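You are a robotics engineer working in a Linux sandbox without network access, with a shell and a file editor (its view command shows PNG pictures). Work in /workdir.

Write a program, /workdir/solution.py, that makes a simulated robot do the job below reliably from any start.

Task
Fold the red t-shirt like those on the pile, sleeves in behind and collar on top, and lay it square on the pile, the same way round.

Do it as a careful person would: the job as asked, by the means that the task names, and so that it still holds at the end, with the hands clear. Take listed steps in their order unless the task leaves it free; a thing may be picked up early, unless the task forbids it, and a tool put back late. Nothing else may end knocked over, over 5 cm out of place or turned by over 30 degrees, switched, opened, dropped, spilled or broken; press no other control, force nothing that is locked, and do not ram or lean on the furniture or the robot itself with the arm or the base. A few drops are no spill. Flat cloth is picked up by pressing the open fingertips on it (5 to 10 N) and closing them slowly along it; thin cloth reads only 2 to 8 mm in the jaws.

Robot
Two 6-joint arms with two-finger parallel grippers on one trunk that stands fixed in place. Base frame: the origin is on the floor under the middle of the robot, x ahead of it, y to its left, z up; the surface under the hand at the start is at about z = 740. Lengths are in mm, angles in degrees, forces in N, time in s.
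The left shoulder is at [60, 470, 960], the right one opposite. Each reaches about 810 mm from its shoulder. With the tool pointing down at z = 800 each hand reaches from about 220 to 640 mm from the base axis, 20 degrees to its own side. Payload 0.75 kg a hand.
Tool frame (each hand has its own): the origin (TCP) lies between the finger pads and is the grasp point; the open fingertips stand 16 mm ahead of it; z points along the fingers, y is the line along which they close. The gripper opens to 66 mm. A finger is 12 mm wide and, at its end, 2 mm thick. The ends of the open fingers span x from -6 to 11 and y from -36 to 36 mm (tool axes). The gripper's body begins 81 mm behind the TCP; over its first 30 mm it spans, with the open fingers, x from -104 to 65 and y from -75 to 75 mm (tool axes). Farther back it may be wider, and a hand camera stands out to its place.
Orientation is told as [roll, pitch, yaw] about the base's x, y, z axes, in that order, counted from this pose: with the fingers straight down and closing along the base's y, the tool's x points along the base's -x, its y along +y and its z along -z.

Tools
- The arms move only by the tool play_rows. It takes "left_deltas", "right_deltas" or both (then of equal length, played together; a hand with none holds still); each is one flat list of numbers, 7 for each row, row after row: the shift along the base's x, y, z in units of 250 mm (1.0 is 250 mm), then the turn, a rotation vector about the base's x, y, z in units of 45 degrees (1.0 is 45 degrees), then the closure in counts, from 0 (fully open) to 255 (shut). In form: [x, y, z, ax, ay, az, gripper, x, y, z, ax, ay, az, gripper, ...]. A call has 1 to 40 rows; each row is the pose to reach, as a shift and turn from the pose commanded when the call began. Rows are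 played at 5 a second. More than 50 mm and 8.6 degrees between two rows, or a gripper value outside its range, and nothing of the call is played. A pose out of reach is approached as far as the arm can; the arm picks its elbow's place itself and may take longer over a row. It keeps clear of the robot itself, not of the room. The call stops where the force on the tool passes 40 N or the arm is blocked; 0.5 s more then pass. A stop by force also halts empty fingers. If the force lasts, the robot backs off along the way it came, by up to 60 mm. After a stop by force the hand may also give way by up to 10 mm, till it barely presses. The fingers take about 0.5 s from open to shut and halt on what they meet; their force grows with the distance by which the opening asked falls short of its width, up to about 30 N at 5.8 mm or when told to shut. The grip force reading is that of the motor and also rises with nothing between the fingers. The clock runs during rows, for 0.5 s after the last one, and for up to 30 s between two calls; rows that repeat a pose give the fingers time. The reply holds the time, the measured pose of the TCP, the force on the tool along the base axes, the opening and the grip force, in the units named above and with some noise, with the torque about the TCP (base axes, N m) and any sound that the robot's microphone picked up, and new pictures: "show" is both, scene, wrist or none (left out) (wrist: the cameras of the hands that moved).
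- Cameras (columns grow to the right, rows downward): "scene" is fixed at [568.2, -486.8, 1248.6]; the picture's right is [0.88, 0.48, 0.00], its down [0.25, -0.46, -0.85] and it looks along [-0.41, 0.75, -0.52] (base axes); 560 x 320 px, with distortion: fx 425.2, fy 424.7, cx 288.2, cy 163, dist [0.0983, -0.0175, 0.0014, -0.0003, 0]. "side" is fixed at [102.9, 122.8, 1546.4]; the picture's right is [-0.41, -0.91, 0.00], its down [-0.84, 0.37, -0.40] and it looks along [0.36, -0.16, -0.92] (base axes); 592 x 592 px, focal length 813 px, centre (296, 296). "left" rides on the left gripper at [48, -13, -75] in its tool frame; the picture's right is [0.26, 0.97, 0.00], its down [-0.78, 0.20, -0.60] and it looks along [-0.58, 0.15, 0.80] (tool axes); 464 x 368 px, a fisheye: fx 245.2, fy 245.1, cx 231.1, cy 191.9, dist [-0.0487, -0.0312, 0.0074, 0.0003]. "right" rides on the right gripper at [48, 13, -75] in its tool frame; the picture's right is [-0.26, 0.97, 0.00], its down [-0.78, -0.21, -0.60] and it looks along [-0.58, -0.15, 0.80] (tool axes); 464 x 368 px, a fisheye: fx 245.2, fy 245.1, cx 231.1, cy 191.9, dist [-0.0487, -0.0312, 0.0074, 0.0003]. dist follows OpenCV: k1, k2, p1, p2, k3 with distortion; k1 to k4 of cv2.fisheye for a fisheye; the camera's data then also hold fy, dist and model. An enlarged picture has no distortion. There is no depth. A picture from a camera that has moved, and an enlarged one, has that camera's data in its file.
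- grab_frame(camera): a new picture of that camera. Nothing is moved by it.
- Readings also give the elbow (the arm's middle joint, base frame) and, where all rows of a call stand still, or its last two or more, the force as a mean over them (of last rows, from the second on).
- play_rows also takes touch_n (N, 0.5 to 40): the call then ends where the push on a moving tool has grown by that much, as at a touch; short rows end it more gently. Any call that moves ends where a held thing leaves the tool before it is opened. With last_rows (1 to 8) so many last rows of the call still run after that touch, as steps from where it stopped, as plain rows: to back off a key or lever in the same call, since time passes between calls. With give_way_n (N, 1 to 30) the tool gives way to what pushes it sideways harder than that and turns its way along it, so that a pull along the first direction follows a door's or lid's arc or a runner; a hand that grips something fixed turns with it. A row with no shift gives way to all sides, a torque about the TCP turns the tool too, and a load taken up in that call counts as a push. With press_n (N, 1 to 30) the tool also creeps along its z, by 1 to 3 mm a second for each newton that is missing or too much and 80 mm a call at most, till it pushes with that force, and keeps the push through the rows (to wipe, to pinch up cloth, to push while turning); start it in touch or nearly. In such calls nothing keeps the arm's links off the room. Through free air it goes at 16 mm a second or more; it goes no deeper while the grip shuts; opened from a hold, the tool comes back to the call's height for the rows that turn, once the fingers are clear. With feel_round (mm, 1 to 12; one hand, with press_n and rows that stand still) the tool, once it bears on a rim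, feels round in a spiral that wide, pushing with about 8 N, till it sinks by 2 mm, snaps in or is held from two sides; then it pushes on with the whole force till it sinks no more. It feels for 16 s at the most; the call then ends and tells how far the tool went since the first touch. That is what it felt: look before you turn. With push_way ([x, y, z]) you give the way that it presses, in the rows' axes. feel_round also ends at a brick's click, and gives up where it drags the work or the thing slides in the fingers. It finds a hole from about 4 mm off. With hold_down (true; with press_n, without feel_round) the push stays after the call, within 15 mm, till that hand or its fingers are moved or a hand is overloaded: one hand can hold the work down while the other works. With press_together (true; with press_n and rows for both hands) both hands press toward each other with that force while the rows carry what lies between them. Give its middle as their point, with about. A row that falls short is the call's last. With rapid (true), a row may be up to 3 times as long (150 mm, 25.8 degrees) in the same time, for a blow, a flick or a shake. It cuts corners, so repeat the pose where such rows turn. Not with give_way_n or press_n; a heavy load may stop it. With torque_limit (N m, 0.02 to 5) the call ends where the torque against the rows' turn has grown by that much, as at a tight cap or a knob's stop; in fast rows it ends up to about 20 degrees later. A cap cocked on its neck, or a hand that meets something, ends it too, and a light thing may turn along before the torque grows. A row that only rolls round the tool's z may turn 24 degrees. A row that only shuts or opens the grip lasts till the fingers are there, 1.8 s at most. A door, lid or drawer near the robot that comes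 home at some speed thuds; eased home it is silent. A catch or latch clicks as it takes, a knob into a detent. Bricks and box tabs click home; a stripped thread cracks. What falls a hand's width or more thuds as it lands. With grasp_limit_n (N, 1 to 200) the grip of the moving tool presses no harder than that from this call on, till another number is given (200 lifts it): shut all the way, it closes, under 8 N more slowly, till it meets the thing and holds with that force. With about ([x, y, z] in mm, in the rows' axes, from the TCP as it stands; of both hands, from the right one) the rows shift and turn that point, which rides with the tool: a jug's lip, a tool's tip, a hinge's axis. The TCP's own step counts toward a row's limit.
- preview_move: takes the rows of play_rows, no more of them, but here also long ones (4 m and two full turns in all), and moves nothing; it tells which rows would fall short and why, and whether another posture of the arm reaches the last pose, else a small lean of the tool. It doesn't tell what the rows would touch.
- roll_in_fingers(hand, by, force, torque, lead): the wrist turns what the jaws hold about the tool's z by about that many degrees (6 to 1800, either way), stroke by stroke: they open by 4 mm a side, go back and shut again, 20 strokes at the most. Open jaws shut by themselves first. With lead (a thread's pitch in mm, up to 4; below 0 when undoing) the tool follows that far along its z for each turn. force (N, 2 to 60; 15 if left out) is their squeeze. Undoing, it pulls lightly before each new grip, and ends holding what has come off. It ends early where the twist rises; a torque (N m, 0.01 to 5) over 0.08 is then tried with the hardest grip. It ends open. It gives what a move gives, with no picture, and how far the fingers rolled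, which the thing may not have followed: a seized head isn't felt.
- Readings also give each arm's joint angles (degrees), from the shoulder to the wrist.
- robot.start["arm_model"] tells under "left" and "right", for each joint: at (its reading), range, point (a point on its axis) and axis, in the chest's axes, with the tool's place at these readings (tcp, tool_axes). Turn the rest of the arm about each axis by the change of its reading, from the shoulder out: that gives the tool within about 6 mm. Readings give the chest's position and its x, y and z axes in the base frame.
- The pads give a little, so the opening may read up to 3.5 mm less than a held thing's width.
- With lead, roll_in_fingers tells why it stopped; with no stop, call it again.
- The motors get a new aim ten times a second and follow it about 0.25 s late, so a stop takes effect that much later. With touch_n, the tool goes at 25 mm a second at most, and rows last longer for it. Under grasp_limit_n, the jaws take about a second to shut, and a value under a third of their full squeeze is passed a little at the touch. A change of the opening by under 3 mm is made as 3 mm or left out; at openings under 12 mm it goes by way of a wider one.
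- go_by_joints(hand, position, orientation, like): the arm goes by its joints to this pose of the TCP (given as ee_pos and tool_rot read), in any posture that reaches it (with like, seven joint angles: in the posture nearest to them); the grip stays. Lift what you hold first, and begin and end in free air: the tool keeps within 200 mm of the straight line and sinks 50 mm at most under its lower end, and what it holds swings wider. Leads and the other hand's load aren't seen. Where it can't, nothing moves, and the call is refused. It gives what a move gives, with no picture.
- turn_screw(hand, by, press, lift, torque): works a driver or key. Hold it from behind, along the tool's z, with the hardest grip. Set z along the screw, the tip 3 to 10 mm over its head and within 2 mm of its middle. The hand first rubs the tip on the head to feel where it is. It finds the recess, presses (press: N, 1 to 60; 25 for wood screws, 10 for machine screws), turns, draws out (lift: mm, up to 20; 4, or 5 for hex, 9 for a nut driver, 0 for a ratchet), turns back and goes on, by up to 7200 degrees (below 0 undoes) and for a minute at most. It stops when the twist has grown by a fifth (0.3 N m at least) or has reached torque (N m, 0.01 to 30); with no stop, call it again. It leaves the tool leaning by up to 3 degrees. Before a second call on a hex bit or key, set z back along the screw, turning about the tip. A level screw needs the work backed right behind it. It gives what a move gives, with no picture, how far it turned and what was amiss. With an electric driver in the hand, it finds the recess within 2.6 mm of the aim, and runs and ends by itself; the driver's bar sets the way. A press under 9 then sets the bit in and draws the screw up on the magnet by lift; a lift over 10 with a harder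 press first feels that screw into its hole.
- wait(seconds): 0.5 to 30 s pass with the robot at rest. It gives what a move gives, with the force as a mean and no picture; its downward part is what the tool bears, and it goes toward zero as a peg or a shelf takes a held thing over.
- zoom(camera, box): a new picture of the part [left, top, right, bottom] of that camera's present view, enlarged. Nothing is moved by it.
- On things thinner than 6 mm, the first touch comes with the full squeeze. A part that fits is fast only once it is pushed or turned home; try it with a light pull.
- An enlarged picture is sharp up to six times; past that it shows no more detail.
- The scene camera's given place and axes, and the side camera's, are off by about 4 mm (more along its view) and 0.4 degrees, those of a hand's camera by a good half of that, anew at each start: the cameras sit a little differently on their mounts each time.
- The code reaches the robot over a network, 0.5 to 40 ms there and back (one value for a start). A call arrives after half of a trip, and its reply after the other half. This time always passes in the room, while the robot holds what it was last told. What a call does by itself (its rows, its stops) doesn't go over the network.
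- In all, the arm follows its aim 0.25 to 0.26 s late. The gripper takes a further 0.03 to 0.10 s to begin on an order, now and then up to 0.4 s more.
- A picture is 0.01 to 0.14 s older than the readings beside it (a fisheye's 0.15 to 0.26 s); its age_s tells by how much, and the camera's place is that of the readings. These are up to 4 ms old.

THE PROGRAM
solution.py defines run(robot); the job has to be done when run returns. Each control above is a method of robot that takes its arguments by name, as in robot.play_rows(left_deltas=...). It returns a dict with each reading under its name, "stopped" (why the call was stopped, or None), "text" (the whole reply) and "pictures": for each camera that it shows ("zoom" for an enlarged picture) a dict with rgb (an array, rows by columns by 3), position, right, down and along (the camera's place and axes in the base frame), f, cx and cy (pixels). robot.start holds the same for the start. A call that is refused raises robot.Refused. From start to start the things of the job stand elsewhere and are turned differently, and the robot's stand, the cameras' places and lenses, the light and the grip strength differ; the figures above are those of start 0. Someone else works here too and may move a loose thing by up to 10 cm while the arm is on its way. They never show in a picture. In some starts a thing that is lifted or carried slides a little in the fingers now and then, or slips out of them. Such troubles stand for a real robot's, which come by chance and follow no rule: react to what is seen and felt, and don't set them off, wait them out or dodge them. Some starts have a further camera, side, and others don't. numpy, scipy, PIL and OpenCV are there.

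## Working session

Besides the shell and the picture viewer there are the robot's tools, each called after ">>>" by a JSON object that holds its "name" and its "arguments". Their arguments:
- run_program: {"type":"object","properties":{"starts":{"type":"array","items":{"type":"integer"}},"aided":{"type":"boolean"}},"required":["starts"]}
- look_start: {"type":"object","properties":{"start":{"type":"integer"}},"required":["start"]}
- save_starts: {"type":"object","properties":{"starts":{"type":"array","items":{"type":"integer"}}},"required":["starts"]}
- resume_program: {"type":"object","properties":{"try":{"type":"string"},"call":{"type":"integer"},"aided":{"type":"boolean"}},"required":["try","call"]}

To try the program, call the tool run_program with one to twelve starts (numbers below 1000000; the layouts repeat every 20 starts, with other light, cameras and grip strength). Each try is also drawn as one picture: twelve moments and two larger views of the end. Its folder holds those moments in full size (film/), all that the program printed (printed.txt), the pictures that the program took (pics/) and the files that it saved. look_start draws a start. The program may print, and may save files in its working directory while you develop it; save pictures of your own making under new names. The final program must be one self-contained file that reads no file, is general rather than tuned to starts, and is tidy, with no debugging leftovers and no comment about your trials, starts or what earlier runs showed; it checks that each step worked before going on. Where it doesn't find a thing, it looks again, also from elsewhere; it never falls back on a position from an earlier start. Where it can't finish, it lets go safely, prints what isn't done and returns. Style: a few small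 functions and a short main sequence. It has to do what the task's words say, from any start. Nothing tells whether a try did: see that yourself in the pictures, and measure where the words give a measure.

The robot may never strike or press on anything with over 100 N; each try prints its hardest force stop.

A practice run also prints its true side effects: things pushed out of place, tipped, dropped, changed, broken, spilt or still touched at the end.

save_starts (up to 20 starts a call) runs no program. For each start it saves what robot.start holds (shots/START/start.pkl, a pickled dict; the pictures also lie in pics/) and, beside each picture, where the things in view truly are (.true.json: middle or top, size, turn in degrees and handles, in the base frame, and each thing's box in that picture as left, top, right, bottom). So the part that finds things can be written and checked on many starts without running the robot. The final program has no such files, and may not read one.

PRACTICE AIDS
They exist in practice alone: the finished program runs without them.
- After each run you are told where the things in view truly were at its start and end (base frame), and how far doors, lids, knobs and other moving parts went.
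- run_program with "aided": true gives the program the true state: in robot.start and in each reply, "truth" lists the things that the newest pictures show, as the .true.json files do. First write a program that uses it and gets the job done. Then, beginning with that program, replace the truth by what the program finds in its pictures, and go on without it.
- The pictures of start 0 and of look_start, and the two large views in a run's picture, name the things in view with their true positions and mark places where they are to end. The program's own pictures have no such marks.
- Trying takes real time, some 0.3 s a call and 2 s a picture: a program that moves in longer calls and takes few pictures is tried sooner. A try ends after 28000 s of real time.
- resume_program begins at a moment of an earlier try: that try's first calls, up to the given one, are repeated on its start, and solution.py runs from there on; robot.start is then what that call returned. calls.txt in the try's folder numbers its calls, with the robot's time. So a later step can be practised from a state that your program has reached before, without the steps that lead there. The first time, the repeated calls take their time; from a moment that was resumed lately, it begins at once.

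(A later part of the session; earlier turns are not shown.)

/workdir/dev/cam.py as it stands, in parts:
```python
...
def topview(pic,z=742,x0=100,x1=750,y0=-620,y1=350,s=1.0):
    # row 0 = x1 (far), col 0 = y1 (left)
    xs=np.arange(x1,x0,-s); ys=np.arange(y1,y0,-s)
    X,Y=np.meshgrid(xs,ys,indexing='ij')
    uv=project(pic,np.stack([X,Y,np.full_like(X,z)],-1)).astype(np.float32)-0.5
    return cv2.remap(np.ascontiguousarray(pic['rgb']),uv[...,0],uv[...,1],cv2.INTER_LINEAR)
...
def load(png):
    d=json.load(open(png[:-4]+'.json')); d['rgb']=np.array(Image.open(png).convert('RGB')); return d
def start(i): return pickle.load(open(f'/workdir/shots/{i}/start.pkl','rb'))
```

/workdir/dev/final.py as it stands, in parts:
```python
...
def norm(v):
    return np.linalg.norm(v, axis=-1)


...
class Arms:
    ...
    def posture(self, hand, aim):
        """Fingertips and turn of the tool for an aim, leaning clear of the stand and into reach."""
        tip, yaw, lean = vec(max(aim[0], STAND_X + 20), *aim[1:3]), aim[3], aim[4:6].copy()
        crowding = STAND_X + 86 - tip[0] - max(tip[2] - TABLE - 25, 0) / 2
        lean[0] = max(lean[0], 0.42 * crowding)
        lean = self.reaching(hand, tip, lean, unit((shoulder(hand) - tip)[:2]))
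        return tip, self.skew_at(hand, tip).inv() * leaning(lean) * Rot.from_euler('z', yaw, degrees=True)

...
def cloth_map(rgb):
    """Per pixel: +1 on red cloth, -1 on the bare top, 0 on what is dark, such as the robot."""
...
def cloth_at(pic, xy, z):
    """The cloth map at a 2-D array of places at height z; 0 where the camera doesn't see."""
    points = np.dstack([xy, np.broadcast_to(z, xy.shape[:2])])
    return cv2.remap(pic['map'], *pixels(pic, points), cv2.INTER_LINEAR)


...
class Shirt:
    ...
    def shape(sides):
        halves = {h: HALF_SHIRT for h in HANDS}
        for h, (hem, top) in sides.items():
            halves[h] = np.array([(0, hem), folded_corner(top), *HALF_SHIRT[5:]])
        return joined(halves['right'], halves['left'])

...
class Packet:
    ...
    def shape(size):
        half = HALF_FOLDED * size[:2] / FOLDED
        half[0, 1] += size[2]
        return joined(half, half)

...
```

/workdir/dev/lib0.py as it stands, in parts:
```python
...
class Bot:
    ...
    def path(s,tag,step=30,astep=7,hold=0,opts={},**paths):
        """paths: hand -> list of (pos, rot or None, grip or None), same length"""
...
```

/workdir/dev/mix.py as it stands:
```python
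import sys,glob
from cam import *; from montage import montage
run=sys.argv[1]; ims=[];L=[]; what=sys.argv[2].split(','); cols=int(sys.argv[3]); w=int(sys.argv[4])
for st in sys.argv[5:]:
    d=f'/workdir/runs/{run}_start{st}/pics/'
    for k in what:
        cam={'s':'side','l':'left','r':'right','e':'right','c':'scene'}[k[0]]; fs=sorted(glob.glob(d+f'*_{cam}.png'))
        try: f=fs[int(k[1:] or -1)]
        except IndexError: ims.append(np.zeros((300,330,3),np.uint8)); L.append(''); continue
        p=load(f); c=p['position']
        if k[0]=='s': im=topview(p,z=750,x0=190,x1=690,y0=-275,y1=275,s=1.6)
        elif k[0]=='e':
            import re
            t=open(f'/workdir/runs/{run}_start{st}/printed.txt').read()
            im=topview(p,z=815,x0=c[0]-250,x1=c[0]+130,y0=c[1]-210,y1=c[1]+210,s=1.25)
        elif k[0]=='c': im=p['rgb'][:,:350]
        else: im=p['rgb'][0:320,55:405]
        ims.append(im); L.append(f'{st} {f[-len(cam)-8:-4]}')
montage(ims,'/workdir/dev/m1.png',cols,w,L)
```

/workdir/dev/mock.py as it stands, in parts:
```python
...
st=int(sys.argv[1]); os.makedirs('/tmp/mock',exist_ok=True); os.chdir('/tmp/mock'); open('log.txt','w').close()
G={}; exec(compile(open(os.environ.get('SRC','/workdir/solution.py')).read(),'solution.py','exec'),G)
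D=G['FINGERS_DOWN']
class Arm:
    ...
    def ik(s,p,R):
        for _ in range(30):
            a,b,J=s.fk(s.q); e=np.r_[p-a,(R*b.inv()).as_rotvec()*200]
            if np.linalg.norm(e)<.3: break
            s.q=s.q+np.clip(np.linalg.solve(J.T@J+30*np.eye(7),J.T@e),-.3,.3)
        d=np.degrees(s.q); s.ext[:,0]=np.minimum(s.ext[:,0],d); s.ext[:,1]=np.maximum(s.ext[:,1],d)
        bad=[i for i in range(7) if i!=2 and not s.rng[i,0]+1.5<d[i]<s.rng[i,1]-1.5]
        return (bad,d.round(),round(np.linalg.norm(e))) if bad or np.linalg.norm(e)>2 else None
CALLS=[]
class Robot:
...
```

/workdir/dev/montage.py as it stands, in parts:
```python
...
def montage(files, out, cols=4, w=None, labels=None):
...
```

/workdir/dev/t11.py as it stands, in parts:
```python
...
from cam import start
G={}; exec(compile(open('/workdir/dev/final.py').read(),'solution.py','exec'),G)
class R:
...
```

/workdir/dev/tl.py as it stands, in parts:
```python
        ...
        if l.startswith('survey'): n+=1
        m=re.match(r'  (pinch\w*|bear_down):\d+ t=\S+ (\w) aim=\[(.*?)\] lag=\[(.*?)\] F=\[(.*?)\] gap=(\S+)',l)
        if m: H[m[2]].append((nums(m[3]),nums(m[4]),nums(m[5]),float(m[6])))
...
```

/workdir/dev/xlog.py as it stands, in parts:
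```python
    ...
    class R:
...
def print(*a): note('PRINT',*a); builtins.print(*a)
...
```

View /workdir/dev/m1.png

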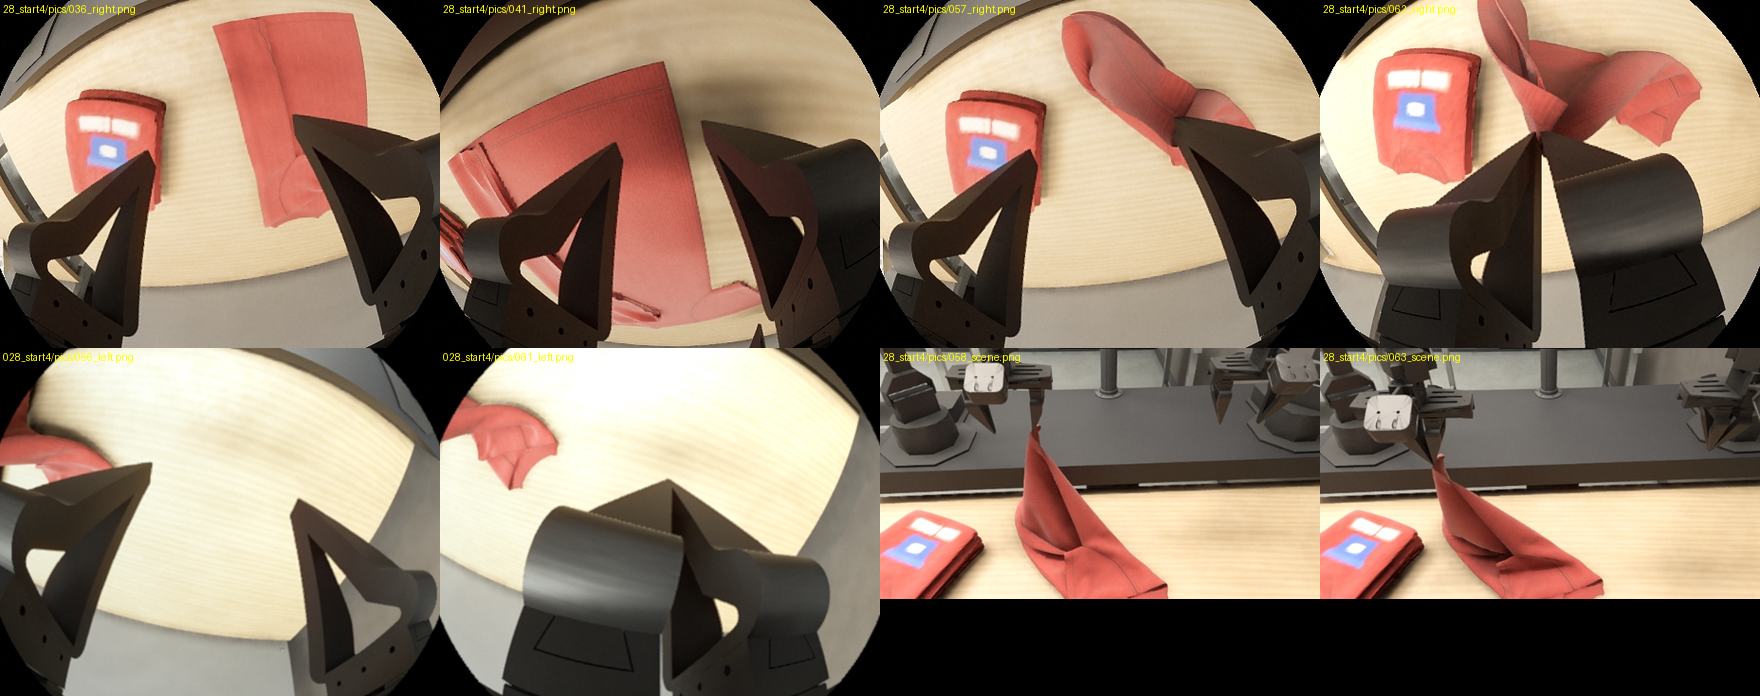

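```bash
cd /workdir/dev; grep "^  survey" ../runs/028_start4/log.txt | tail -8 | cut -c1-150; head -1 ../runs/028_start39/log.txt; grep "^survey\|PRINT" ../runs/028_start39/log.txt | tail -12 | cut -c1-150; python3 mix.py 028 s7,s8,s9,s10,s11,s12 6 300 39; cp m1.png m2.png; cat > wx.py <<'E'
# widths per run, with the variant; appends to wx.pkl
import sys,glob,cv2,pickle,os,numpy as np
from cam import load,topview; from montage import montage
import final as F
ims=[];L=[]; DB=pickle.load(open('wx.pkl','rb')) if os.path.exists('wx.pkl') else {}
def blob(p,z):
    g=np.dstack(np.meshgrid(np.arange(260,-260,-1.),np.arange(700,170,-1.)))[...,::-1]; p['position']=np.array(p['position']); p['map']=F.cloth_map(p['rgb'])
    m=F.cloth_at(p,g,z)>0; n,lab,stats,_=cv2.connectedComponentsWithStats(np.uint8(m)); m=lab==1+np.argmax(stats[1:,4])
    return np.float32(g[m])
for d in sorted(glob.glob(f'/workdir/runs/{sys.argv[1]}_start*'),key=lambda d:int(d.split('start')[-1])):
    a=d.split('/')[-1]; fs=sorted(glob.glob(d+'/pics/*_side.png')); v=eval(open(d+'/log.txt').readline())
    if not fs: continue
    P=[load(f) for f in fs[1:]]; R=[cv2.minAreaRect(blob(p,754)) for p in P]
    k=[i for i,r in enumerate(R) if max(r[1])<300]
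    if not k or 'fold_side' in open(d+'/printed.txt').read(): continue
    out=[]
    for i in (k[0]-1,k[0],k[-1]):
        c=R[i][0]; w=230 if i<k[0] else 150; out.append(sorted(np.int32(R[i][1]).tolist()))
        ims.append(topview(P[i],z=754,x0=c[0]-w,x1=c[0]+w,y0=c[1]-w,y1=c[1]+w,s=1.3)); L.append(f'{a[9:]} {out[-1]}')
    DB[a]=(v,out); print(a[9:],out,*v.values())
pickle.dump(DB,open('wx.pkl','wb')); montage(ims,'/workdir/dev/m1.png',9,210,L)
E
python3 wx.py 028
```

```text
  survey:494 t=70.2 l aim=[ 300.  200. 1010.    0.    0.    0.] lag=[ 0.  -3.8 -0.5] F=[2.2, -3.6, 1.4] gap=66.0
  survey:494 t=70.2 r aim=[ 300. -200. 1010.    0.    0.    0.] lag=[ 0.8  1.1 -3.1] F=[1.1, 2.6, 0.2] gap=63.5
  survey:494 t=72.1 l aim=[ 380.  220. 1000.    0.    0.    0.] lag=[-5.4  0.6  1.7] F=[-3.4, 2.0, -1.5] gap=0.0
  survey:494 t=72.1 r aim=[ 380. -220. 1000.    0.    0.    0.] lag=[-1.7 -0.3  0.3] F=[-2.7, -0.7, -0.4] gap=1.8
  survey:494 t=76.4 l aim=[ 300.  200. 1010.    0.    0.    0.] lag=[ 1.1 -1.6  0.1] F=[3.3, -3.5, 0.2] gap=65.8
  survey:494 t=76.4 r aim=[ 300. -200. 1010.    0.    0.    0.] lag=[ 4.2 -0.1 -1. ] F=[3.2, 2.6, 1.6] gap=65.5
  survey:494 t=78.3 l aim=[ 380.  220. 1000.    0.    0.    0.] lag=[-3.4 -0.2  1.2] F=[-4.4, 2.1, -2.6] gap=0.0
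  survey:494 t=78.3 r aim=[ 380. -220. 1000.    0.    0.    0.] lag=[-3.1 -1.9  0.5] F=[-2.2, -2.3, -1.0] gap=0.0
{'rho': 2.2, 'arc': 1.0, 'squeeze': 12, 'bow': -18, 'last': 16, 'twist': 0.95, 'late': 1, 'sleeve': 4, 'wide': 0, 'taut': -2, 'crease': 78}
survey [325.8 -19.5 182.8] None [208.3 170.4   8.3] seen 0.98
survey [410.7 -10.7  85.3] None [224.9 187.3   0.6] seen 0.18
survey [333.2 -31.5  98.8] None [187.5 209.7   2.3] seen 0.84
PRINT turn_round: the shirt did not follow the fingers; trying again.
survey [326.8 -21.8 179.1] None [215.  170.4   9.9] seen 0.96
survey [380.9 -22.6  80.2] None [228.2 156.4  -2.5] seen 0.42
survey [340.7 -43.6  88.8] None [185.7 210.2   1.3] seen 0.82
PRINT turn_round: the shirt did not follow the fingers; trying again.
survey [338.5 -35.4 169.1] None [215.  171.4   7.3] seen 0.95
survey [382.1 -27.6  79.6] None [227.6 156.3   1. ] seen 0.44
survey [331.2 -34.6  61.4] None [197.  191.5 -12. ] seen 0.64
PRINT The shirt is folded but not stacked as it should be: the shirt does not lie as it should.
0 [[164, 440], [165, 222], [178, 222]] 2.2 0.8 12 18 6 0.5 1 4 6 3 78
3 [[162, 438], [182, 225], [184, 226]] 1.4 0.8 0 -18 6 0.5 1 -10 0 -2 78
6 [[164, 422], [162, 228], [177, 225]] 2.2 0.8 0 18 16 0.5 3 4 0 -2 82
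10 [[166, 423], [186, 215], [186, 233]] 1.4 1.0 12 -18 6 0.5 3 4 6 -2 82
11 [[168, 432], [192, 228], [202, 232]] 2.2 1.0 0 18 6 0.95 3 -10 6 -2 78
14 [[173, 420], [182, 230], [191, 226]] 2.2 0.8 12 -18 6 0.95 3 -10 0 3 82
17 [[171, 433], [198, 231], [207, 233]] 2.2 1.0 0 -18 16 0.5 1 -10 6 3 82
22 [[170, 438], [180, 220], [190, 218]] 1.4 1.0 12 18 16 0.5 3 -10 0 3 78
24 [[169, 427], [173, 218], [181, 220]] 1.4 1.0 0 18 6 0.95 1 4 0 3 82
28 [[172, 435], [190, 215], [199, 210]] 1.4 0.8 12 18 16 0.95 1 -10 6 -2 82
39 [[172, 434], [169, 221], [170, 222]] 2.2 1.0 12 -18 16 0.95 1 4 0 -2 78
```

View /workdir/dev/m1.png

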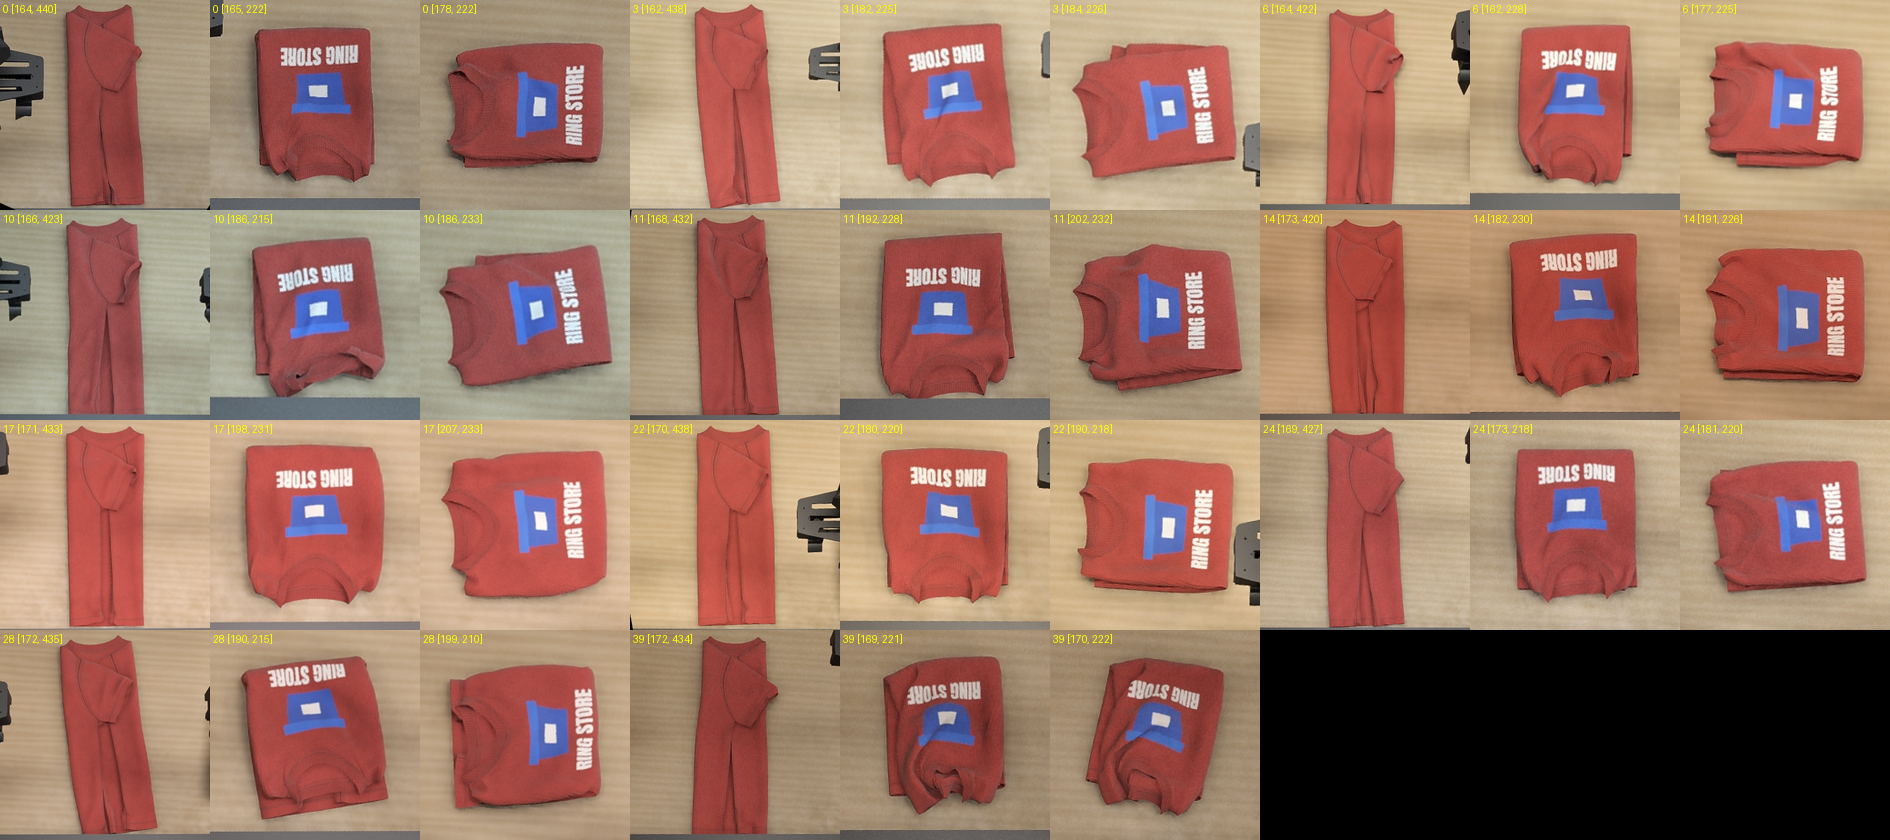

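View /workdir/dev/m2.png

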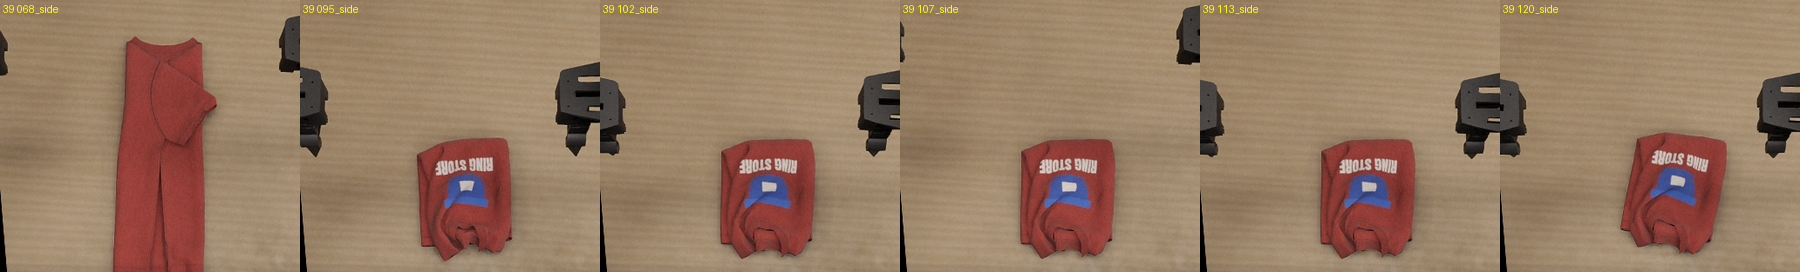

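```bash
cd /workdir/dev; grep -v "^  survey\|TRUE" ../runs/028_start39/log.txt | tail -32 | cut -c1-190; ls ../runs/028_start39/film
```

```text
  onto_hem:659 t=93.6 r aim=[412.6 -55.2 943.6 -86.9   0.   -8.9] lag=[16.2  2.3 14.5] F=[6.4, 5.5, 0.9] gap=3.9
near left [246.5  72.8] [-0.4 -7.3]
near right [ 243.5 -101.9] [ -4.6 -10.6]
  fold:689 t=97.5 l aim=[247.   17.7 773.   51.    0.   15. ] lag=[ 7.7 -9.4 29.3] F=[0.5, -0.4, 1.5] gap=3.8
  fold:689 t=97.5 r aim=[249.7 -74.5 773.  -57.    0.  -15. ] lag=[ 7.2  5.1 35.6] F=[0.8, 1.0, 0.8] gap=3.9
  let_go:652 t=99.9 l aim=[229.5  34.2 881.   51.    0.    0. ] lag=[ 8.5 -0.6 15.1] F=[-1.4, 4.7, -1.9] gap=23.8
  let_go:652 t=99.9 r aim=[230.5 -88.8 881.  -57.    0.    0. ] lag=[ 8.4 -4.1 20.2] F=[-0.3, -3.9, -2.5] gap=23.8
survey [325.8 -19.5 182.8] None [208.3 170.4   8.3] seen 0.98
  slide:594 t=110.6 l aim=[543.1  26.6 820.2 -46.8 -11.6  10.8] lag=[0. 0. 0.] F=[0.6, -1.7, -1.1] gap=0.0
  slide:594 t=110.6 r aim=[ 418.  -103.6  864.9  -45.9    3.5   -1. ] lag=[0. 0. 0.] F=[0.0, -0.3, -2.5] gap=0.0
   >> None ['left hand out of reach, approached as far as the arm can: row 36 (row 36: joint 2 at its end (1 is at the shoulder); short by 36.0 mm and 1.0 degrees)']
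survey [410.7 -10.7  85.3] None [224.9 187.3   0.6] seen 0.18
survey [333.2 -31.5  98.8] None [187.5 209.7   2.3] seen 0.84
PRINT turn_round: the shirt did not follow the fingers; trying again.
  stand_clear:831 t=118.3 l aim=[ 380.  220. 1000.    0.    0.    0.] lag=[ 3.9 -1.5 20.9] F=[-3.5, 2.0, -0.6] gap=24.0
  stand_clear:831 t=118.3 r aim=[ 380. -220. 1000.    0.    0.    0.] lag=[-1.2  5.7 14. ] F=[-3.1, -1.4, -1.8] gap=24.0
survey [326.8 -21.8 179.1] None [215.  170.4   9.9] seen 0.96
  slide:594 t=128.0 l aim=[543.5  30.8 850.  -46.2   0.    0. ] lag=[ 3.3  1.3 -3.3] F=[2.1, -3.7, -1.4] gap=0.0
  slide:594 t=128.0 r aim=[ 413.8 -104.6  850.   -46.2    0.     0. ] lag=[ 0.1 -0.6 -2.2] F=[-0.2, -0.1, -2.3] gap=0.0
survey [380.9 -22.6  80.2] None [228.2 156.4  -2.5] seen 0.42
survey [340.7 -43.6  88.8] None [185.7 210.2   1.3] seen 0.82
PRINT turn_round: the shirt did not follow the fingers; trying again.
  stand_clear:831 t=135.9 l aim=[ 380.  220. 1000.    0.    0.    0.] lag=[ 6.5 -1.  16.1] F=[-1.8, 1.0, 0.1] gap=24.0
  stand_clear:831 t=135.9 r aim=[ 380. -220. 1000.    0.    0.    0.] lag=[-1.8  3.4 12.2] F=[-2.4, -0.8, -0.7] gap=24.0
survey [338.5 -35.4 169.1] None [215.  171.4   7.3] seen 0.95
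  slide:594 t=145.1 l aim=[543.5  31.7 850.  -46.2   0.    0. ] lag=[-0.   0.6 -5.4] F=[0.6, -1.0, -2.6] gap=0.0
  slide:594 t=145.1 r aim=[ 413.9 -103.6  850.   -46.2    0.     0. ] lag=[-0.6 -0.1 -4.9] F=[0.5, 0.5, -1.9] gap=0.0
survey [382.1 -27.6  79.6] None [227.6 156.3   1. ] seen 0.44
survey [331.2 -34.6  61.4] None [197.  191.5 -12. ] seen 0.64
PRINT The shirt is folded but not stacked as it should be: the shirt does not lie as it should.
  stand_clear:831 t=153.3 l aim=[ 380.  220. 1000.    0.    0.    0.] lag=[ 6.1 -1.7 17.9] F=[-2.1, 1.5, -0.3] gap=24.0
  stand_clear:831 t=153.3 r aim=[ 380. -220. 1000.    0.    0.    0.] lag=[-0.2  4.2 11.2] F=[-1.2, 0.1, -0.1] gap=24.0
00_0s.png
01_11s.png
02_28s.png
03_41s.png
04_60s.png
05_72s.png
06_85s.png
07_102s.png
08_116s.png
09_131s.png
10_145s.png
11_153s.png
```

View /workdir/runs/028_start39/film.png

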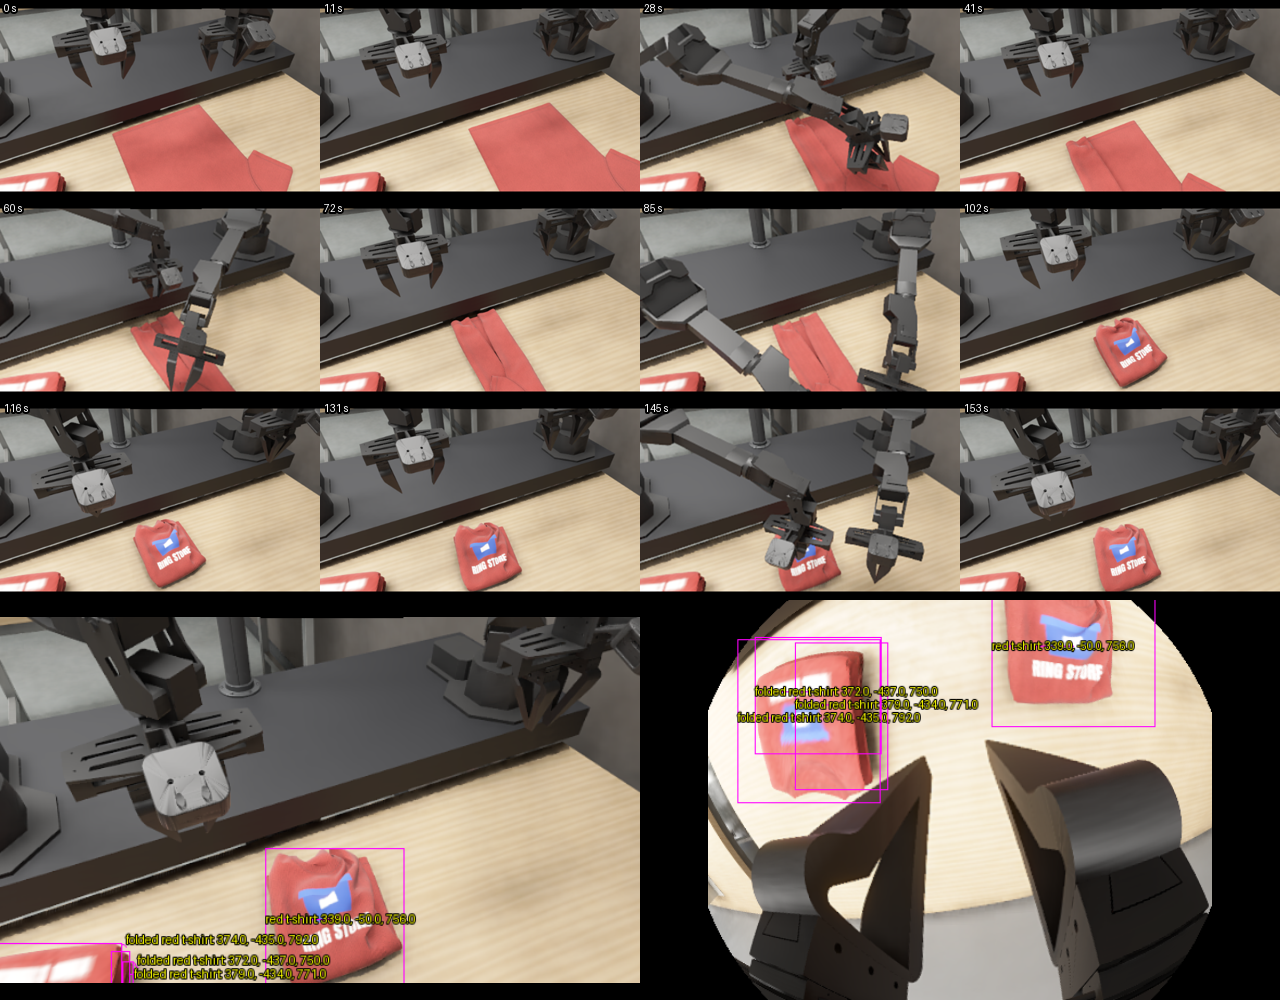

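```bash
cd /workdir/dev; grep -n -B4 -A4 ">>" ../runs/028_start39/log.txt | head -24 | cut -c1-230; echo; grep -H ">>" ../runs/02[0-8]*/log.txt | sed 's/.*runs.//; s/.log.txt//' | cut -c1-215 | head -40; grep -l ">>" ../runs/02[0-8]*/log.txt | wc -l;  ls ../runs/02[0-8]*/log.txt | wc -l
```

```text
92-pinch left 4.0 shift [ 1.5 -3.9] lean [-22.   32.4] skew [-0.8 -1.2 -6.1]
93-pinch right 4.0 shift [ 7.7 -2.6] lean [-15.1 -24.2] skew [ 1.1 -1.7 -1.7]
94-  fold:686 t=87.7 l aim=[618.1  24.  755.7 129.9 -30.   29.9] lag=[0. 0. 0.] F=[1.1, -0.7, 1.0] gap=4.0
95-  fold:686 t=87.7 r aim=[ 623.4  -83.   751.2 -130.3  -22.9  -19.9] lag=[0. 0. 0.] F=[0.6, 0.6, 0.6] gap=3.9
96:   >> None ['left hand out of reach, approached as far as the arm can: row 3 (row 3: joint 6 at its end (1 is at the shoulder); short by 3.0 mm and 3.0 degrees)']
97-  fold:686 t=88.8 l aim=[625.   20.4 754.4 129.4 -33.3  32.8] lag=[0. 0. 0.] F=[1.3, -1.3, 1.2] gap=3.9
98-  fold:686 t=88.8 r aim=[ 636.9  -77.3  756.2 -130.1  -27.6  -21.6] lag=[0. 0. 0.] F=[-2.2, -1.2, 0.5] gap=3.9
99:   >> None ['left hand out of reach, approached as far as the arm can: row 2 (row 2: joint 6 at its end (1 is at the shoulder); short by 8.0 mm and 6.0 degrees)']
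100-  fold:686 t=89.6 l aim=[627.4  22.4 751.6 129.3 -33.   31.9] lag=[0. 0. 0.] F=[-4.9, 5.1, 1.8] gap=3.9
101-  fold:686 t=89.6 r aim=[ 647.5  -73.5  759.8 -129.9  -32.4  -22. ] lag=[0. 0. 0.] F=[2.3, 2.0, 1.2] gap=3.9
102:   >> None ['left hand out of reach, approached as far as the arm can: row 1 (row 1: joint 6 at its end (1 is at the shoulder); short by 17.0 mm and 5.0 degrees)']
103-  onto_hem:659 t=90.4 l aim=[628.6  23.6 761.7 126.8 -32.   28.7] lag=[0. 0. 0.] F=[-0.5, 0.3, -0.4] gap=4.0
104-  onto_hem:659 t=90.4 r aim=[ 623.3  -77.8  767.1 -126.9  -25.7  -18.5] lag=[0. 0. 0.] F=[-0.1, 0.0, -1.1] gap=3.9
105:   >> None ['left hand out of reach, approached as far as the arm can: row 1 (row 1: joint 6 at its end (1 is at the shoulder); short by 11.0 mm and 2.0 degrees)']
106-  onto_hem:659 t=93.6 l aim=[410.3  12.7 945.7  83.3   0.    8.9] lag=[ 9.9 -6.3 10.1] F=[-0.8, 1.0, -2.5] gap=3.8
107-  onto_hem:659 t=93.6 r aim=[412.6 -55.2 943.6 -86.9   0.   -8.9] lag=[16.2  2.3 14.5] F=[6.4, 5.5, 0.9] gap=3.9
108-near left [246.5  72.8] [-0.4 -7.3]
109-near right [ 243.5 -101.9] [ -4.6 -10.6]
--
116-survey [325.8 -19.5 182.8] None [208.3 170.4   8.3] seen 0.98
117-TRUE red {'centre': [323.0, -30.0, 758.0], 'corners': [[426.0, -102.0, 754.0], [403.0, 60.0, 746.0], [235.0, 49.0, 742.0], [224.0, -94.0, 758.0]], 'top_z': 797.0, 'own_corners': [[244.0, -50.0, 755.0], [244.0, -21.0, 753.0], [
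118-  slide:594 t=110.6 l aim=[543.1  26.6 820.2 -46.8 -11.6  10.8] lag=[0. 0. 0.] F=[0.6, -1.7, -1.1] gap=0.0
119-  slide:594 t=110.6 r aim=[ 418.  -103.6  864.9  -45.9    3.5   -1. ] lag=[0. 0. 0.] F=[0.0, -0.3, -2.5] gap=0.0
120:   >> None ['left hand out of reach, approached as far as the arm can: row 36 (row 36: joint 2 at its end (1 is at the shoulder); short by 36.0 mm and 1.0 degrees)']

020_start32:   >> stopped in row 2 (right hand): the force on the tool passed its limit at 40 N (the readings are from after the stop); the commanded pose is now the measured one ['stops so far: 1, the hardest at 40
020_start32:   >> None ['stops so far: 1, the hardest at 40 N']
020_start32:   >> None ['stops so far: 1, the hardest at 40 N']
020_start32:   >> None ['stops so far: 1, the hardest at 40 N']
020_start32:   >> None ['stops so far: 1, the hardest at 40 N']
020_start32:   >> stopped in row 3 (right hand): the force on the tool passed its limit at 40 N (the readings are from after the stop); the commanded pose is now the measured one ['stops so far: 2, the hardest at 40
020_start32:   >> None ['stops so far: 2, the hardest at 40 N']
020_start32:   >> None ['stops so far: 2, the hardest at 40 N']
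020_start32:   >> None ['stops so far: 2, the hardest at 40 N']
020_start32:   >> None ['stops so far: 2, the hardest at 40 N']
020_start32:   >> None ['stops so far: 2, the hardest at 40 N']
020_start32:   >> None ['stops so far: 2, the hardest at 40 N']
020_start32:   >> None ['stops so far: 2, the hardest at 40 N']
020_start32:   >> None ['stops so far: 2, the hardest at 40 N']
020_start32:   >> None ['stops so far: 2, the hardest at 40 N']
020_start32:   >> None ['stops so far: 2, the hardest at 40 N']
020_start32:   >> None ['stops so far: 2, the hardest at 40 N']
020_start32:   >> None ['stops so far: 2, the hardest at 40 N']
020_start32:   >> None ['stops so far: 2, the hardest at 40 N']
020_start32:   >> None ['stops so far: 2, the hardest at 40 N']
020_start32:   >> None ['stops so far: 2, the hardest at 40 N']
020_start32:   >> None ['stops so far: 2, the hardest at 40 N']
020_start32:   >> None ['stops so far: 2, the hardest at 40 N']
020_start32:   >> None ['stops so far: 2, the hardest at 40 N']
020_start32:   >> None ['stops so far: 2, the hardest at 40 N']
020_start32:   >> None ['stops so far: 2, the hardest at 40 N']
020_start32:   >> None ['stops so far: 2, the hardest at 40 N']
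020_start32:   >> None ['stops so far: 2, the hardest at 40 N']
020_start32:   >> None ['stops so far: 2, the hardest at 40 N']
020_start32:   >> None ['stops so far: 2, the hardest at 40 N']
020_start32:   >> None ['stops so far: 2, the hardest at 40 N']
020_start32:   >> None ['stops so far: 2, the hardest at 40 N']
020_start32:   >> None ['stops so far: 2, the hardest at 40 N']
020_start32:   >> None ['stops so far: 2, the hardest at 40 N']
020_start32:   >> None ['stops so far: 2, the hardest at 40 N']
020_start32:   >> None ['stops so far: 2, the hardest at 40 N']
020_start32:   >> None ['stops so far: 2, the hardest at 40 N']
020_start32:   >> None ['stops so far: 2, the hardest at 40 N']
020_start32:   >> None ['stops so far: 2, the hardest at 40 N']
020_start32:   >> None ['stops so far: 2, the hardest at 40 N']
16
72
```

```bash
cd /workdir/dev; python3 - <<'E'
import glob,re
for f in sorted(glob.glob('/workdir/runs/0[12]*/log.txt')):
    r=f.split('/')[3]
    if r<'019': continue
    L=open(f).read().split('\n'); c=[(L[i-1].split()[0],re.search(r'(left|right) hand out.*?row (\d+) \(row \d+: (joint \d|[^;]*).*short by ([\d.]+) mm and ([\d.]+)',l)) for i,l in enumerate(L) if 'out of reach' in l]
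    if not c: continue
    z=[re.search(r'lag=\[(.*?)\]',l)[1].split()[2] for l in L if l.startswith('  survey') and '1010' in l][-2:]
    print(r,[(a.split(':')[0],m[1][0],m[2],m[3],m[4],m[5]) if m else a for a,m in c],'last survey lag z',z)
E
sed -n 72,93p ../runs/028_start39/log.txt | grep -v TRUE | cut -c1-170; grep -h "stopped in row" ../runs/020_start32/log.txt | head -1 | cut -c1-250; python3 - <<'E'
import sys; sys.path.insert(0,'/workdir/dev')
from cam import start
print(start(0)['arm_model']['left']['range'], start(0)['text'][:1500] if 'text' in start(0) else '')
E
```

```text
021_start14 [('fold', 'r', '4', 'joint 6', '6.0', '4.0')] last survey lag z ['1.3', '0.9']
022_start39 [('fold', 'l', '3', 'joint 6', '9.0', '6.0')] last survey lag z ['3.8', '0.9']
022_start59 [('fold', 'l', '3', 'joint 6', '4.0', '3.0')] last survey lag z ['3.2', '-0.3']
027_start219 [('fold', 'l', '3', 'joint 6', '4.0', '3.0')] last survey lag z ['0.6', '0.7']
027_start221 [('fold', 'r', '4', 'joint 6', '9.0', '6.0')] last survey lag z ['-4.9', '-2.6']
028_start39 [('fold', 'l', '3', 'joint 6', '3.0', '3.0'), ('fold', 'l', '2', 'joint 6', '8.0', '6.0'), ('fold', 'l', '1', 'joint 6', '17.0', '5.0'), ('onto_hem', 'l', '1', 'joint 6', '11.0', '2.0'), ('slide', 'l', '36', 'joint 2', '36.0', '1.0')] last survey lag z ['16.5', '11.5']
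  survey:494 t=73.4 l aim=[ 380.  220. 1000.    0.    0.    0.] lag=[-2.1 -0.2 -0.3] F=[-2.6, 2.3, -2.5] gap=0.0
  survey:494 t=73.4 r aim=[ 380. -220. 1000.    0.    0.    0.] lag=[-2.1 -3.2  2.2] F=[-3.4, -2.7, -2.3] gap=0.0
survey [178.  -14.3  -1. ] {'right': array([85.8, 73.8]), 'left': array([88.9, 67.8])} None seen 0.81
  pinch_once:618 t=78.9 l aim=[597.8  38.5 781.8 130.  -22.   32.4] lag=[-2.1  1.1 -1.5] F=[-2.4, 0.7, 0.4] gap=52.0
  pinch_once:618 t=78.9 r aim=[ 593.   -87.6  781.8 -130.   -15.1  -24.2] lag=[-2.   1.  -4.1] F=[0.1, 1.3, 0.5] gap=52.4
near left [607.   46.2] [ 1.5 -3.9]
near right [602.3 -95.3] [ 7.7 -2.6]
  pinch_once:627 t=80.4 l aim=[601.4  33.5 760.3 130.  -22.   32.4] lag=[-2.   5.1 -1.2] F=[-1.4, 1.0, 1.3] gap=52.0
  pinch_once:627 t=80.4 r aim=[ 602.8  -91.2  762.9 -130.   -15.1  -24.2] lag=[-7.1 -2.  -7.7] F=[-6.5, -3.8, 1.5] gap=52.4
  pinch_once:627 t=81.7 l aim=[601.2  29.6 738.  130.  -22.   32.4] lag=[0.1 4.  2.9] F=[-5.2, 4.6, 5.8] gap=52.0
  pinch_once:627 t=81.7 r aim=[ 607.8  -88.2  744.5 -130.   -15.1  -24.2] lag=[-3.9 -1.6 -2.6] F=[1.1, 1.7, 1.7] gap=52.4
  bear_down:576 t=82.7 l aim=[601.2  29.6 734.8 130.  -22.   32.4] lag=[1.1 3.4 6.2] F=[-3.0, 2.9, 6.0] gap=52.0
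  bear_down:576 t=82.7 r aim=[ 607.8  -88.2  737.2 -130.   -15.1  -24.2] lag=[-1.1  0.3  3.7] F=[0.9, 0.1, 4.5] gap=52.4
  bear_down:576 t=83.7 r aim=[ 607.8  -88.2  732.7 -130.   -15.1  -24.2] lag=[1.2 2.  7.7] F=[1.4, 2.5, 8.4] gap=52.5
  pinch_once:629 t=85.4 l aim=[593.3  22.9 733.3 130.  -22.   32.4] lag=[4.4 2.4 6.9] F=[-0.8, 2.5, 6.6] gap=4.2
  pinch_once:629 t=85.4 r aim=[ 599.9  -81.5  731.3 -130.   -15.1  -24.2] lag=[3.3 2.  9.6] F=[-0.6, 0.8, 9.8] gap=4.3
  pinch_once:630 t=86.4 l aim=[591.3  27.9 751.  130.  -22.   32.4] lag=[ -5.2   0.  -10.2] F=[6.4, -5.9, 0.3] gap=4.0
  pinch_once:630 t=86.4 r aim=[ 592.8  -83.5  751.  -130.   -15.1  -24.2] lag=[-3.7 -0.9 -8.9] F=[7.3, 5.5, 0.3] gap=4.0
pinch left 4.0 shift [ 1.5 -3.9] lean [-22.   32.4] skew [-0.8 -1.2 -6.1]
pinch right 4.0 shift [ 7.7 -2.6] lean [-15.1 -24.2] skew [ 1.1 -1.7 -1.7]
   >> stopped in row 2 (right hand): the force on the tool passed its limit at 40 N (the readings are from after the stop); the commanded pose is now the measured one ['stops so far: 1, the hardest at 40 N', 'stopped in row 2 (right hand): the force 
[[-175.0, 175.0], [-104.0, 70.0], [0.0, 0.0], [2.0, 178.0], [-175.0, 175.0], [-105.0, 126.0], [-175.0, 175.0]] time_s: 0.0
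left_ee_pos: [325.1, 138.1, 1040.7]
left_tool_rot: [0.8, 0.7, -0.2]
left_wrist_force: [0.5, 0.7, 0.5]
left_ft_torque: [0.01, -0.01, -0.01]
left_finger_gap: 66.0
left_finger_force: 0.1
left_joint angles: [51.4, 13.6, 0.0, 75.8, 0.0, 91.7, 51.1]
left_elbow: [139.9, 370.0, 1238.0]
right_ee_pos: [336.0, -106.7, 1030.0]
right_tool_rot: [-1.0, 0.8, 0.3]
right_wrist_force: [0.5, -0.3, -0.9]
right_ft_torque: [-0.04, -0.01, 0.01]
right_finger_gap: 66.0
right_finger_force: 0.0
right_joint angles: [52.8, 20.5, 0.0, 67.7, 0.1, 93.1, 52.4]
right_elbow: [156.9, -342.0, 1219.9]
chest position: [0.0, 0.0, 960.0]
chest axes: [[1.0, 0.0, 0.0], [0.0, 1.0, 0.0], [0.0, 0.0, 1.0]]
```

```bash
cd /workdir/dev; python3 - <<'E'
import glob,re,numpy as np
np.set_printoptions(precision=1,suppress=True,linewidth=200)
A=[]
for f in sorted(glob.glob('/workdir/runs/02*/log.txt')):
    t=open(f).read()
    if 'out of reach' in t or 'stopped in' in t: continue
    A+=[np.array(re.search(r'lag=\[(.*?)\]',l)[1].split(),float) for l in t.split('\n') if l.startswith('  survey') and '1010' in l]
A=np.array(A); print(len(A),A.mean(0),A.std(0),np.percentile(np.linalg.norm(A,axis=1),[50,90,99,100]))
import sys; sys.argv=['m','0']
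src=open('mock.py').read().split('CALLS=[]')[0].replace("os.environ.get('SRC','/workdir/solution.py')","'/workdir/dev/final.py'"); exec(src)
class R: start=start(0)
a=G['Arms'](R()); m=Arm(R.start['arm_model']['left'])
for sk in (0,-6):
  a.skew['left']=Rot.from_euler('z',sk,degrees=True)
  for aim in ([450,60,900,90,0,0],[500,60,850,120,0,0],[595,55,742,130,-15,24],[601,30,738,130,-22,32],[615,50,755,130,-8,12],[635,42,759,130,0,0],[640,25,759,130,0,0],[640,25,759,122,0,0]):
    tip,rot=a.posture('left',np.r_[aim,0.]); m.ik(tip-16*G['fingers'](rot),rot*D); print(sk,aim,np.degrees(m.q),'plain',round(aim[3]-sk-G['heading'](tip-G['shoulder']('left'))))
E
```

```text
774 [ 0.7 -0.1 -1.2] [2.  2.2 1.7] [3.4 5.3 6.7 7.9]
0 [450, 60, 900, 90, 0, 0] [ 46.4  47.    0.   44.    0.   87.5 136.4] plain 136
0 [500, 60, 850, 120, 0, 0] [ 43.   52.3   0.   43.9   0.   76.  162.9] plain 163
0 [595, 55, 742, 130, -15, 24] [ 34.3  64.3   0.   46.7  16.6  42.1 154.6] plain 168
0 [601, 30, 738, 130, -22, 32] [ 35.3  64.7   0.   51.   26.3  29.3 146.2] plain 169
0 [615, 50, 755, 130, -8, 12] [ 35.4  64.2   0.   45.6   9.   37.4 159.8] plain 167
0 [635, 42, 759, 130, 0, 0] [ 36.7  64.4   0.   48.4   0.   25.4 166.6] plain 167
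0 [640, 25, 759, 130, 0, 0] [ 37.5  67.2   0.   44.2   0.   23.8 167.4] plain 167
0 [640, 25, 759, 122, 0, 0] [ 37.5  67.2   0.   44.2  -0.   23.9 159.5] plain 159
-6 [450, 60, 900, 90, 0, 0] [ 46.5  47.    0.   44.   -0.1  87.5 142.4] plain 142
-6 [500, 60, 850, 120, 0, 0] [ 43.3  52.4   0.   43.7  -0.9  76.1 169.4] plain 169
-6 [595, 55, 742, 130, -15, 24] [ 35.3  64.2   0.   46.5  11.7  42.1 164.5] plain 174
-6 [601, 30, 738, 130, -22, 32] [ 36.7  63.8   0.   52.4  18.1  26.7 159.1] plain 175
-6 [615, 50, 755, 130, -8, 12] [ 36.7  64.2   0.   45.4   2.5  37.4 171.1] plain 173
-6 [635, 42, 759, 130, 0, 0] [ 38.2  64.5   0.   48.5 -11.8  25.5 182.9] plain 173
-6 [640, 25, 759, 130, 0, 0] [ 39.1  67.5   0.   43.5 -12.7  25.  184.3] plain 173
-6 [640, 25, 759, 122, 0, 0] [ 39.1  67.5   0.   43.5 -12.7  25.  176.4] plain 165
```

```bash
cd /workdir/dev; for r in 021 022 023 027; do python3 wx.py $r >/dev/null; done; cat > rg2.py <<'E'
import pickle,re,numpy as np
np.set_printoptions(precision=2,suppress=True,linewidth=200)
DB=pickle.load(open('wx.pkl','rb')); X=[];N=[]
arr=lambda s: np.array(s.split(),float)
def tips(l): return arr(re.search(r'aim=\[(.*?)\]',l)[1])[:3]+arr(re.search(r'lag=\[(.*?)\]',l)[1])
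for a,(v,out) in sorted(DB.items()):
    L=open(f'/workdir/runs/{a}/log.txt').read().split('\n')
    if any('out of reach' in l for l in L): continue
    k=[i for i,l in enumerate(L) if l.startswith('survey') and 'None [' in l][0]
    s=[l for l in L[:k] if l.startswith('survey') and "'left'" in l][-1]; (h1,t1),(h2,t2)=[arr(x.replace(',',' ')) for x in re.findall(r'array\(\[(.*?)\]',s)]
    f=[l for l in L[:k] if l.startswith('  fold:') and 'aim=' in l][-2:]; sep=tips(f[0])[1]-tips(f[1])[1]
    p=[l for l in L[:k] if l.startswith('  pinch_once') and 'aim=' in l]; pl=[l for l in p if ' l aim' in l][-1]; pr=[l for l in p if ' r aim' in l][-1]; sep0=tips(pl)[1]-tips(pr)[1]
    sh=[arr(re.search(r'shift \[(.*?)\]',[l for l in L[:k] if l.startswith('pinch '+h)][-1])[1]) for h in('left','right')]
    g=[float(l.split('gap=')[1]) for l in f]
    size=arr(re.search(r'None \[(.*?)\]',L[k])[1])
    X.append([out[1][0],size[1],t1+t2,h1+h2,sep,sep0,sh[0][1]-sh[1][1],sh[0][0]+sh[1][0],sum(g),tips(f[0])[2]+tips(f[1])[2]-1546]); N.append(a)
X=np.array(X); names='W own top hem sep sep0 dshift xshift gaps z'.split()
for sel,lab in ((np.array([n<'028' for n in N]),'base'),(np.ones(len(N),bool),'all')):
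    Y=X[sel]; print(lab,len(Y)); print(' mean',dict(zip(names,Y.mean(0).round(1).tolist()))); print(' sd',Y.std(0)); print(' corr',np.corrcoef(Y.T)[0])
    for cols in ([2],[4],[2,4],[2,4,6],[2,4,5,6],[2,3,4,5,6,7,8,9]):
        A=np.c_[np.ones(len(Y)),Y[:,cols]-Y[:,cols].mean(0)]
        for y in (0,1):
            b=np.linalg.lstsq(A,Y[:,y],rcond=None)[0]; r=np.sqrt(((Y[:,y]-A@b)**2).sum()/(len(Y)-A.shape[1])); print('  ',names[y],[names[c] for c in cols],b[1:],'rms',round(r,1),'se',r*np.sqrt(np.diag(np.linalg.inv(A.T@A)))[1:] if y==0 else '')
E
python3 rg2.py
```

```text
base 43
 mean {'W': 191.7, 'own': 193.4, 'top': 166.1, 'hem': 174.7, 'sep': 125.9, 'sep0': 134.5, 'dshift': -3.6, 'xshift': 4.7, 'gaps': 7.7, 'z': 14.4}
 sd [16.21  8.63  7.77  9.47  8.44  8.4   6.86  7.96  0.54  4.91]
 corr [ 1.    0.53  0.39  0.28  0.44  0.4   0.02  0.02 -0.01 -0.12]
   W ['top'] [0.82] rms 15.3 se [0.3]
   own ['top'] [0.48] rms 8.0 se 
   W ['sep'] [0.85] rms 14.9 se [0.27]
   own ['sep'] [0.41] rms 8.1 se 
   W ['top', 'sep'] [-0.03  0.87] rms 15.1 se [0.64 0.59]
   own ['top', 'sep'] [0.39 0.09] rms 8.1 se 
   W ['top', 'sep', 'dshift'] [0.57 0.46 0.46] rms 15.1 se [0.88 0.72 0.47]
   own ['top', 'sep', 'dshift'] [ 0.77 -0.18  0.29] rms 8.0 se 
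   W ['top', 'sep', 'sep0', 'dshift'] [ 1.23  0.43 -0.58  1.09] rms 15.2 se [1.65 0.73 1.22 1.39]
   own ['top', 'sep', 'sep0', 'dshift'] [ 0.85 -0.18 -0.07  0.37] rms 8.1 se 
   W ['top', 'hem', 'sep', 'sep0', 'dshift', 'xshift', 'gaps', 'z'] [ 1.04  0.42  0.74 -0.81  0.79  0.1  -2.76  0.16] rms 15.6 se [2.11 0.31 1.27 1.44 1.76 0.37 4.78 0.87]
   own ['top', 'hem', 'sep', 'sep0', 'dshift', 'xshift', 'gaps', 'z'] [ 0.03  0.42  0.23  0.21 -0.63  0.43 -3.89  0.32] rms 6.9 se 
all 53
 mean {'W': 189.7, 'own': 191.4, 'top': 164.8, 'hem': 173.2, 'sep': 124.0, 'sep0': 132.7, 'dshift': -3.9, 'xshift': 5.0, 'gaps': 7.6, 'z': 14.0}
 sd [15.92  9.89  8.96  9.63 10.57  9.5   6.45  7.93  0.63  5.11]
 corr [ 1.    0.62  0.48  0.36  0.54  0.5   0.02 -0.04 -0.01 -0.1 ]
   W ['top'] [0.85] rms 14.3 se [0.22]
   own ['top'] [0.6] rms 8.4 se 
   W ['sep'] [0.82] rms 13.6 se [0.18]
   own ['sep'] [0.56] rms 8.1 se 
   W ['top', 'sep'] [0.05 0.78] rms 13.8 se [0.42 0.36]
   own ['top', 'sep'] [0.11 0.48] rms 8.1 se 
   W ['top', 'sep', 'dshift'] [0.33 0.61 0.38] rms 13.7 se [0.5  0.39 0.35]
   own ['top', 'sep', 'dshift'] [0.2  0.42 0.12] rms 8.2 se 
   W ['top', 'sep', 'sep0', 'dshift'] [ 0.59  0.64 -0.27  0.65] rms 13.9 se [1.08 0.41 1.   1.07]
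   own ['top', 'sep', 'sep0', 'dshift'] [ 0.03  0.41  0.18 -0.06] rms 8.3 se 
   W ['top', 'hem', 'sep', 'sep0', 'dshift', 'xshift', 'gaps', 'z'] [ 0.92  0.38  0.61 -0.64  0.7   0.11 -1.99  0.15] rms 14.0 se [1.35 0.25 0.53 1.18 1.34 0.29 3.53 0.52]
   own ['top', 'hem', 'sep', 'sep0', 'dshift', 'xshift', 'gaps', 'z'] [-0.08  0.42  0.64 -0.03 -0.49  0.32 -2.96  0.59] rms 7.0 se 
```

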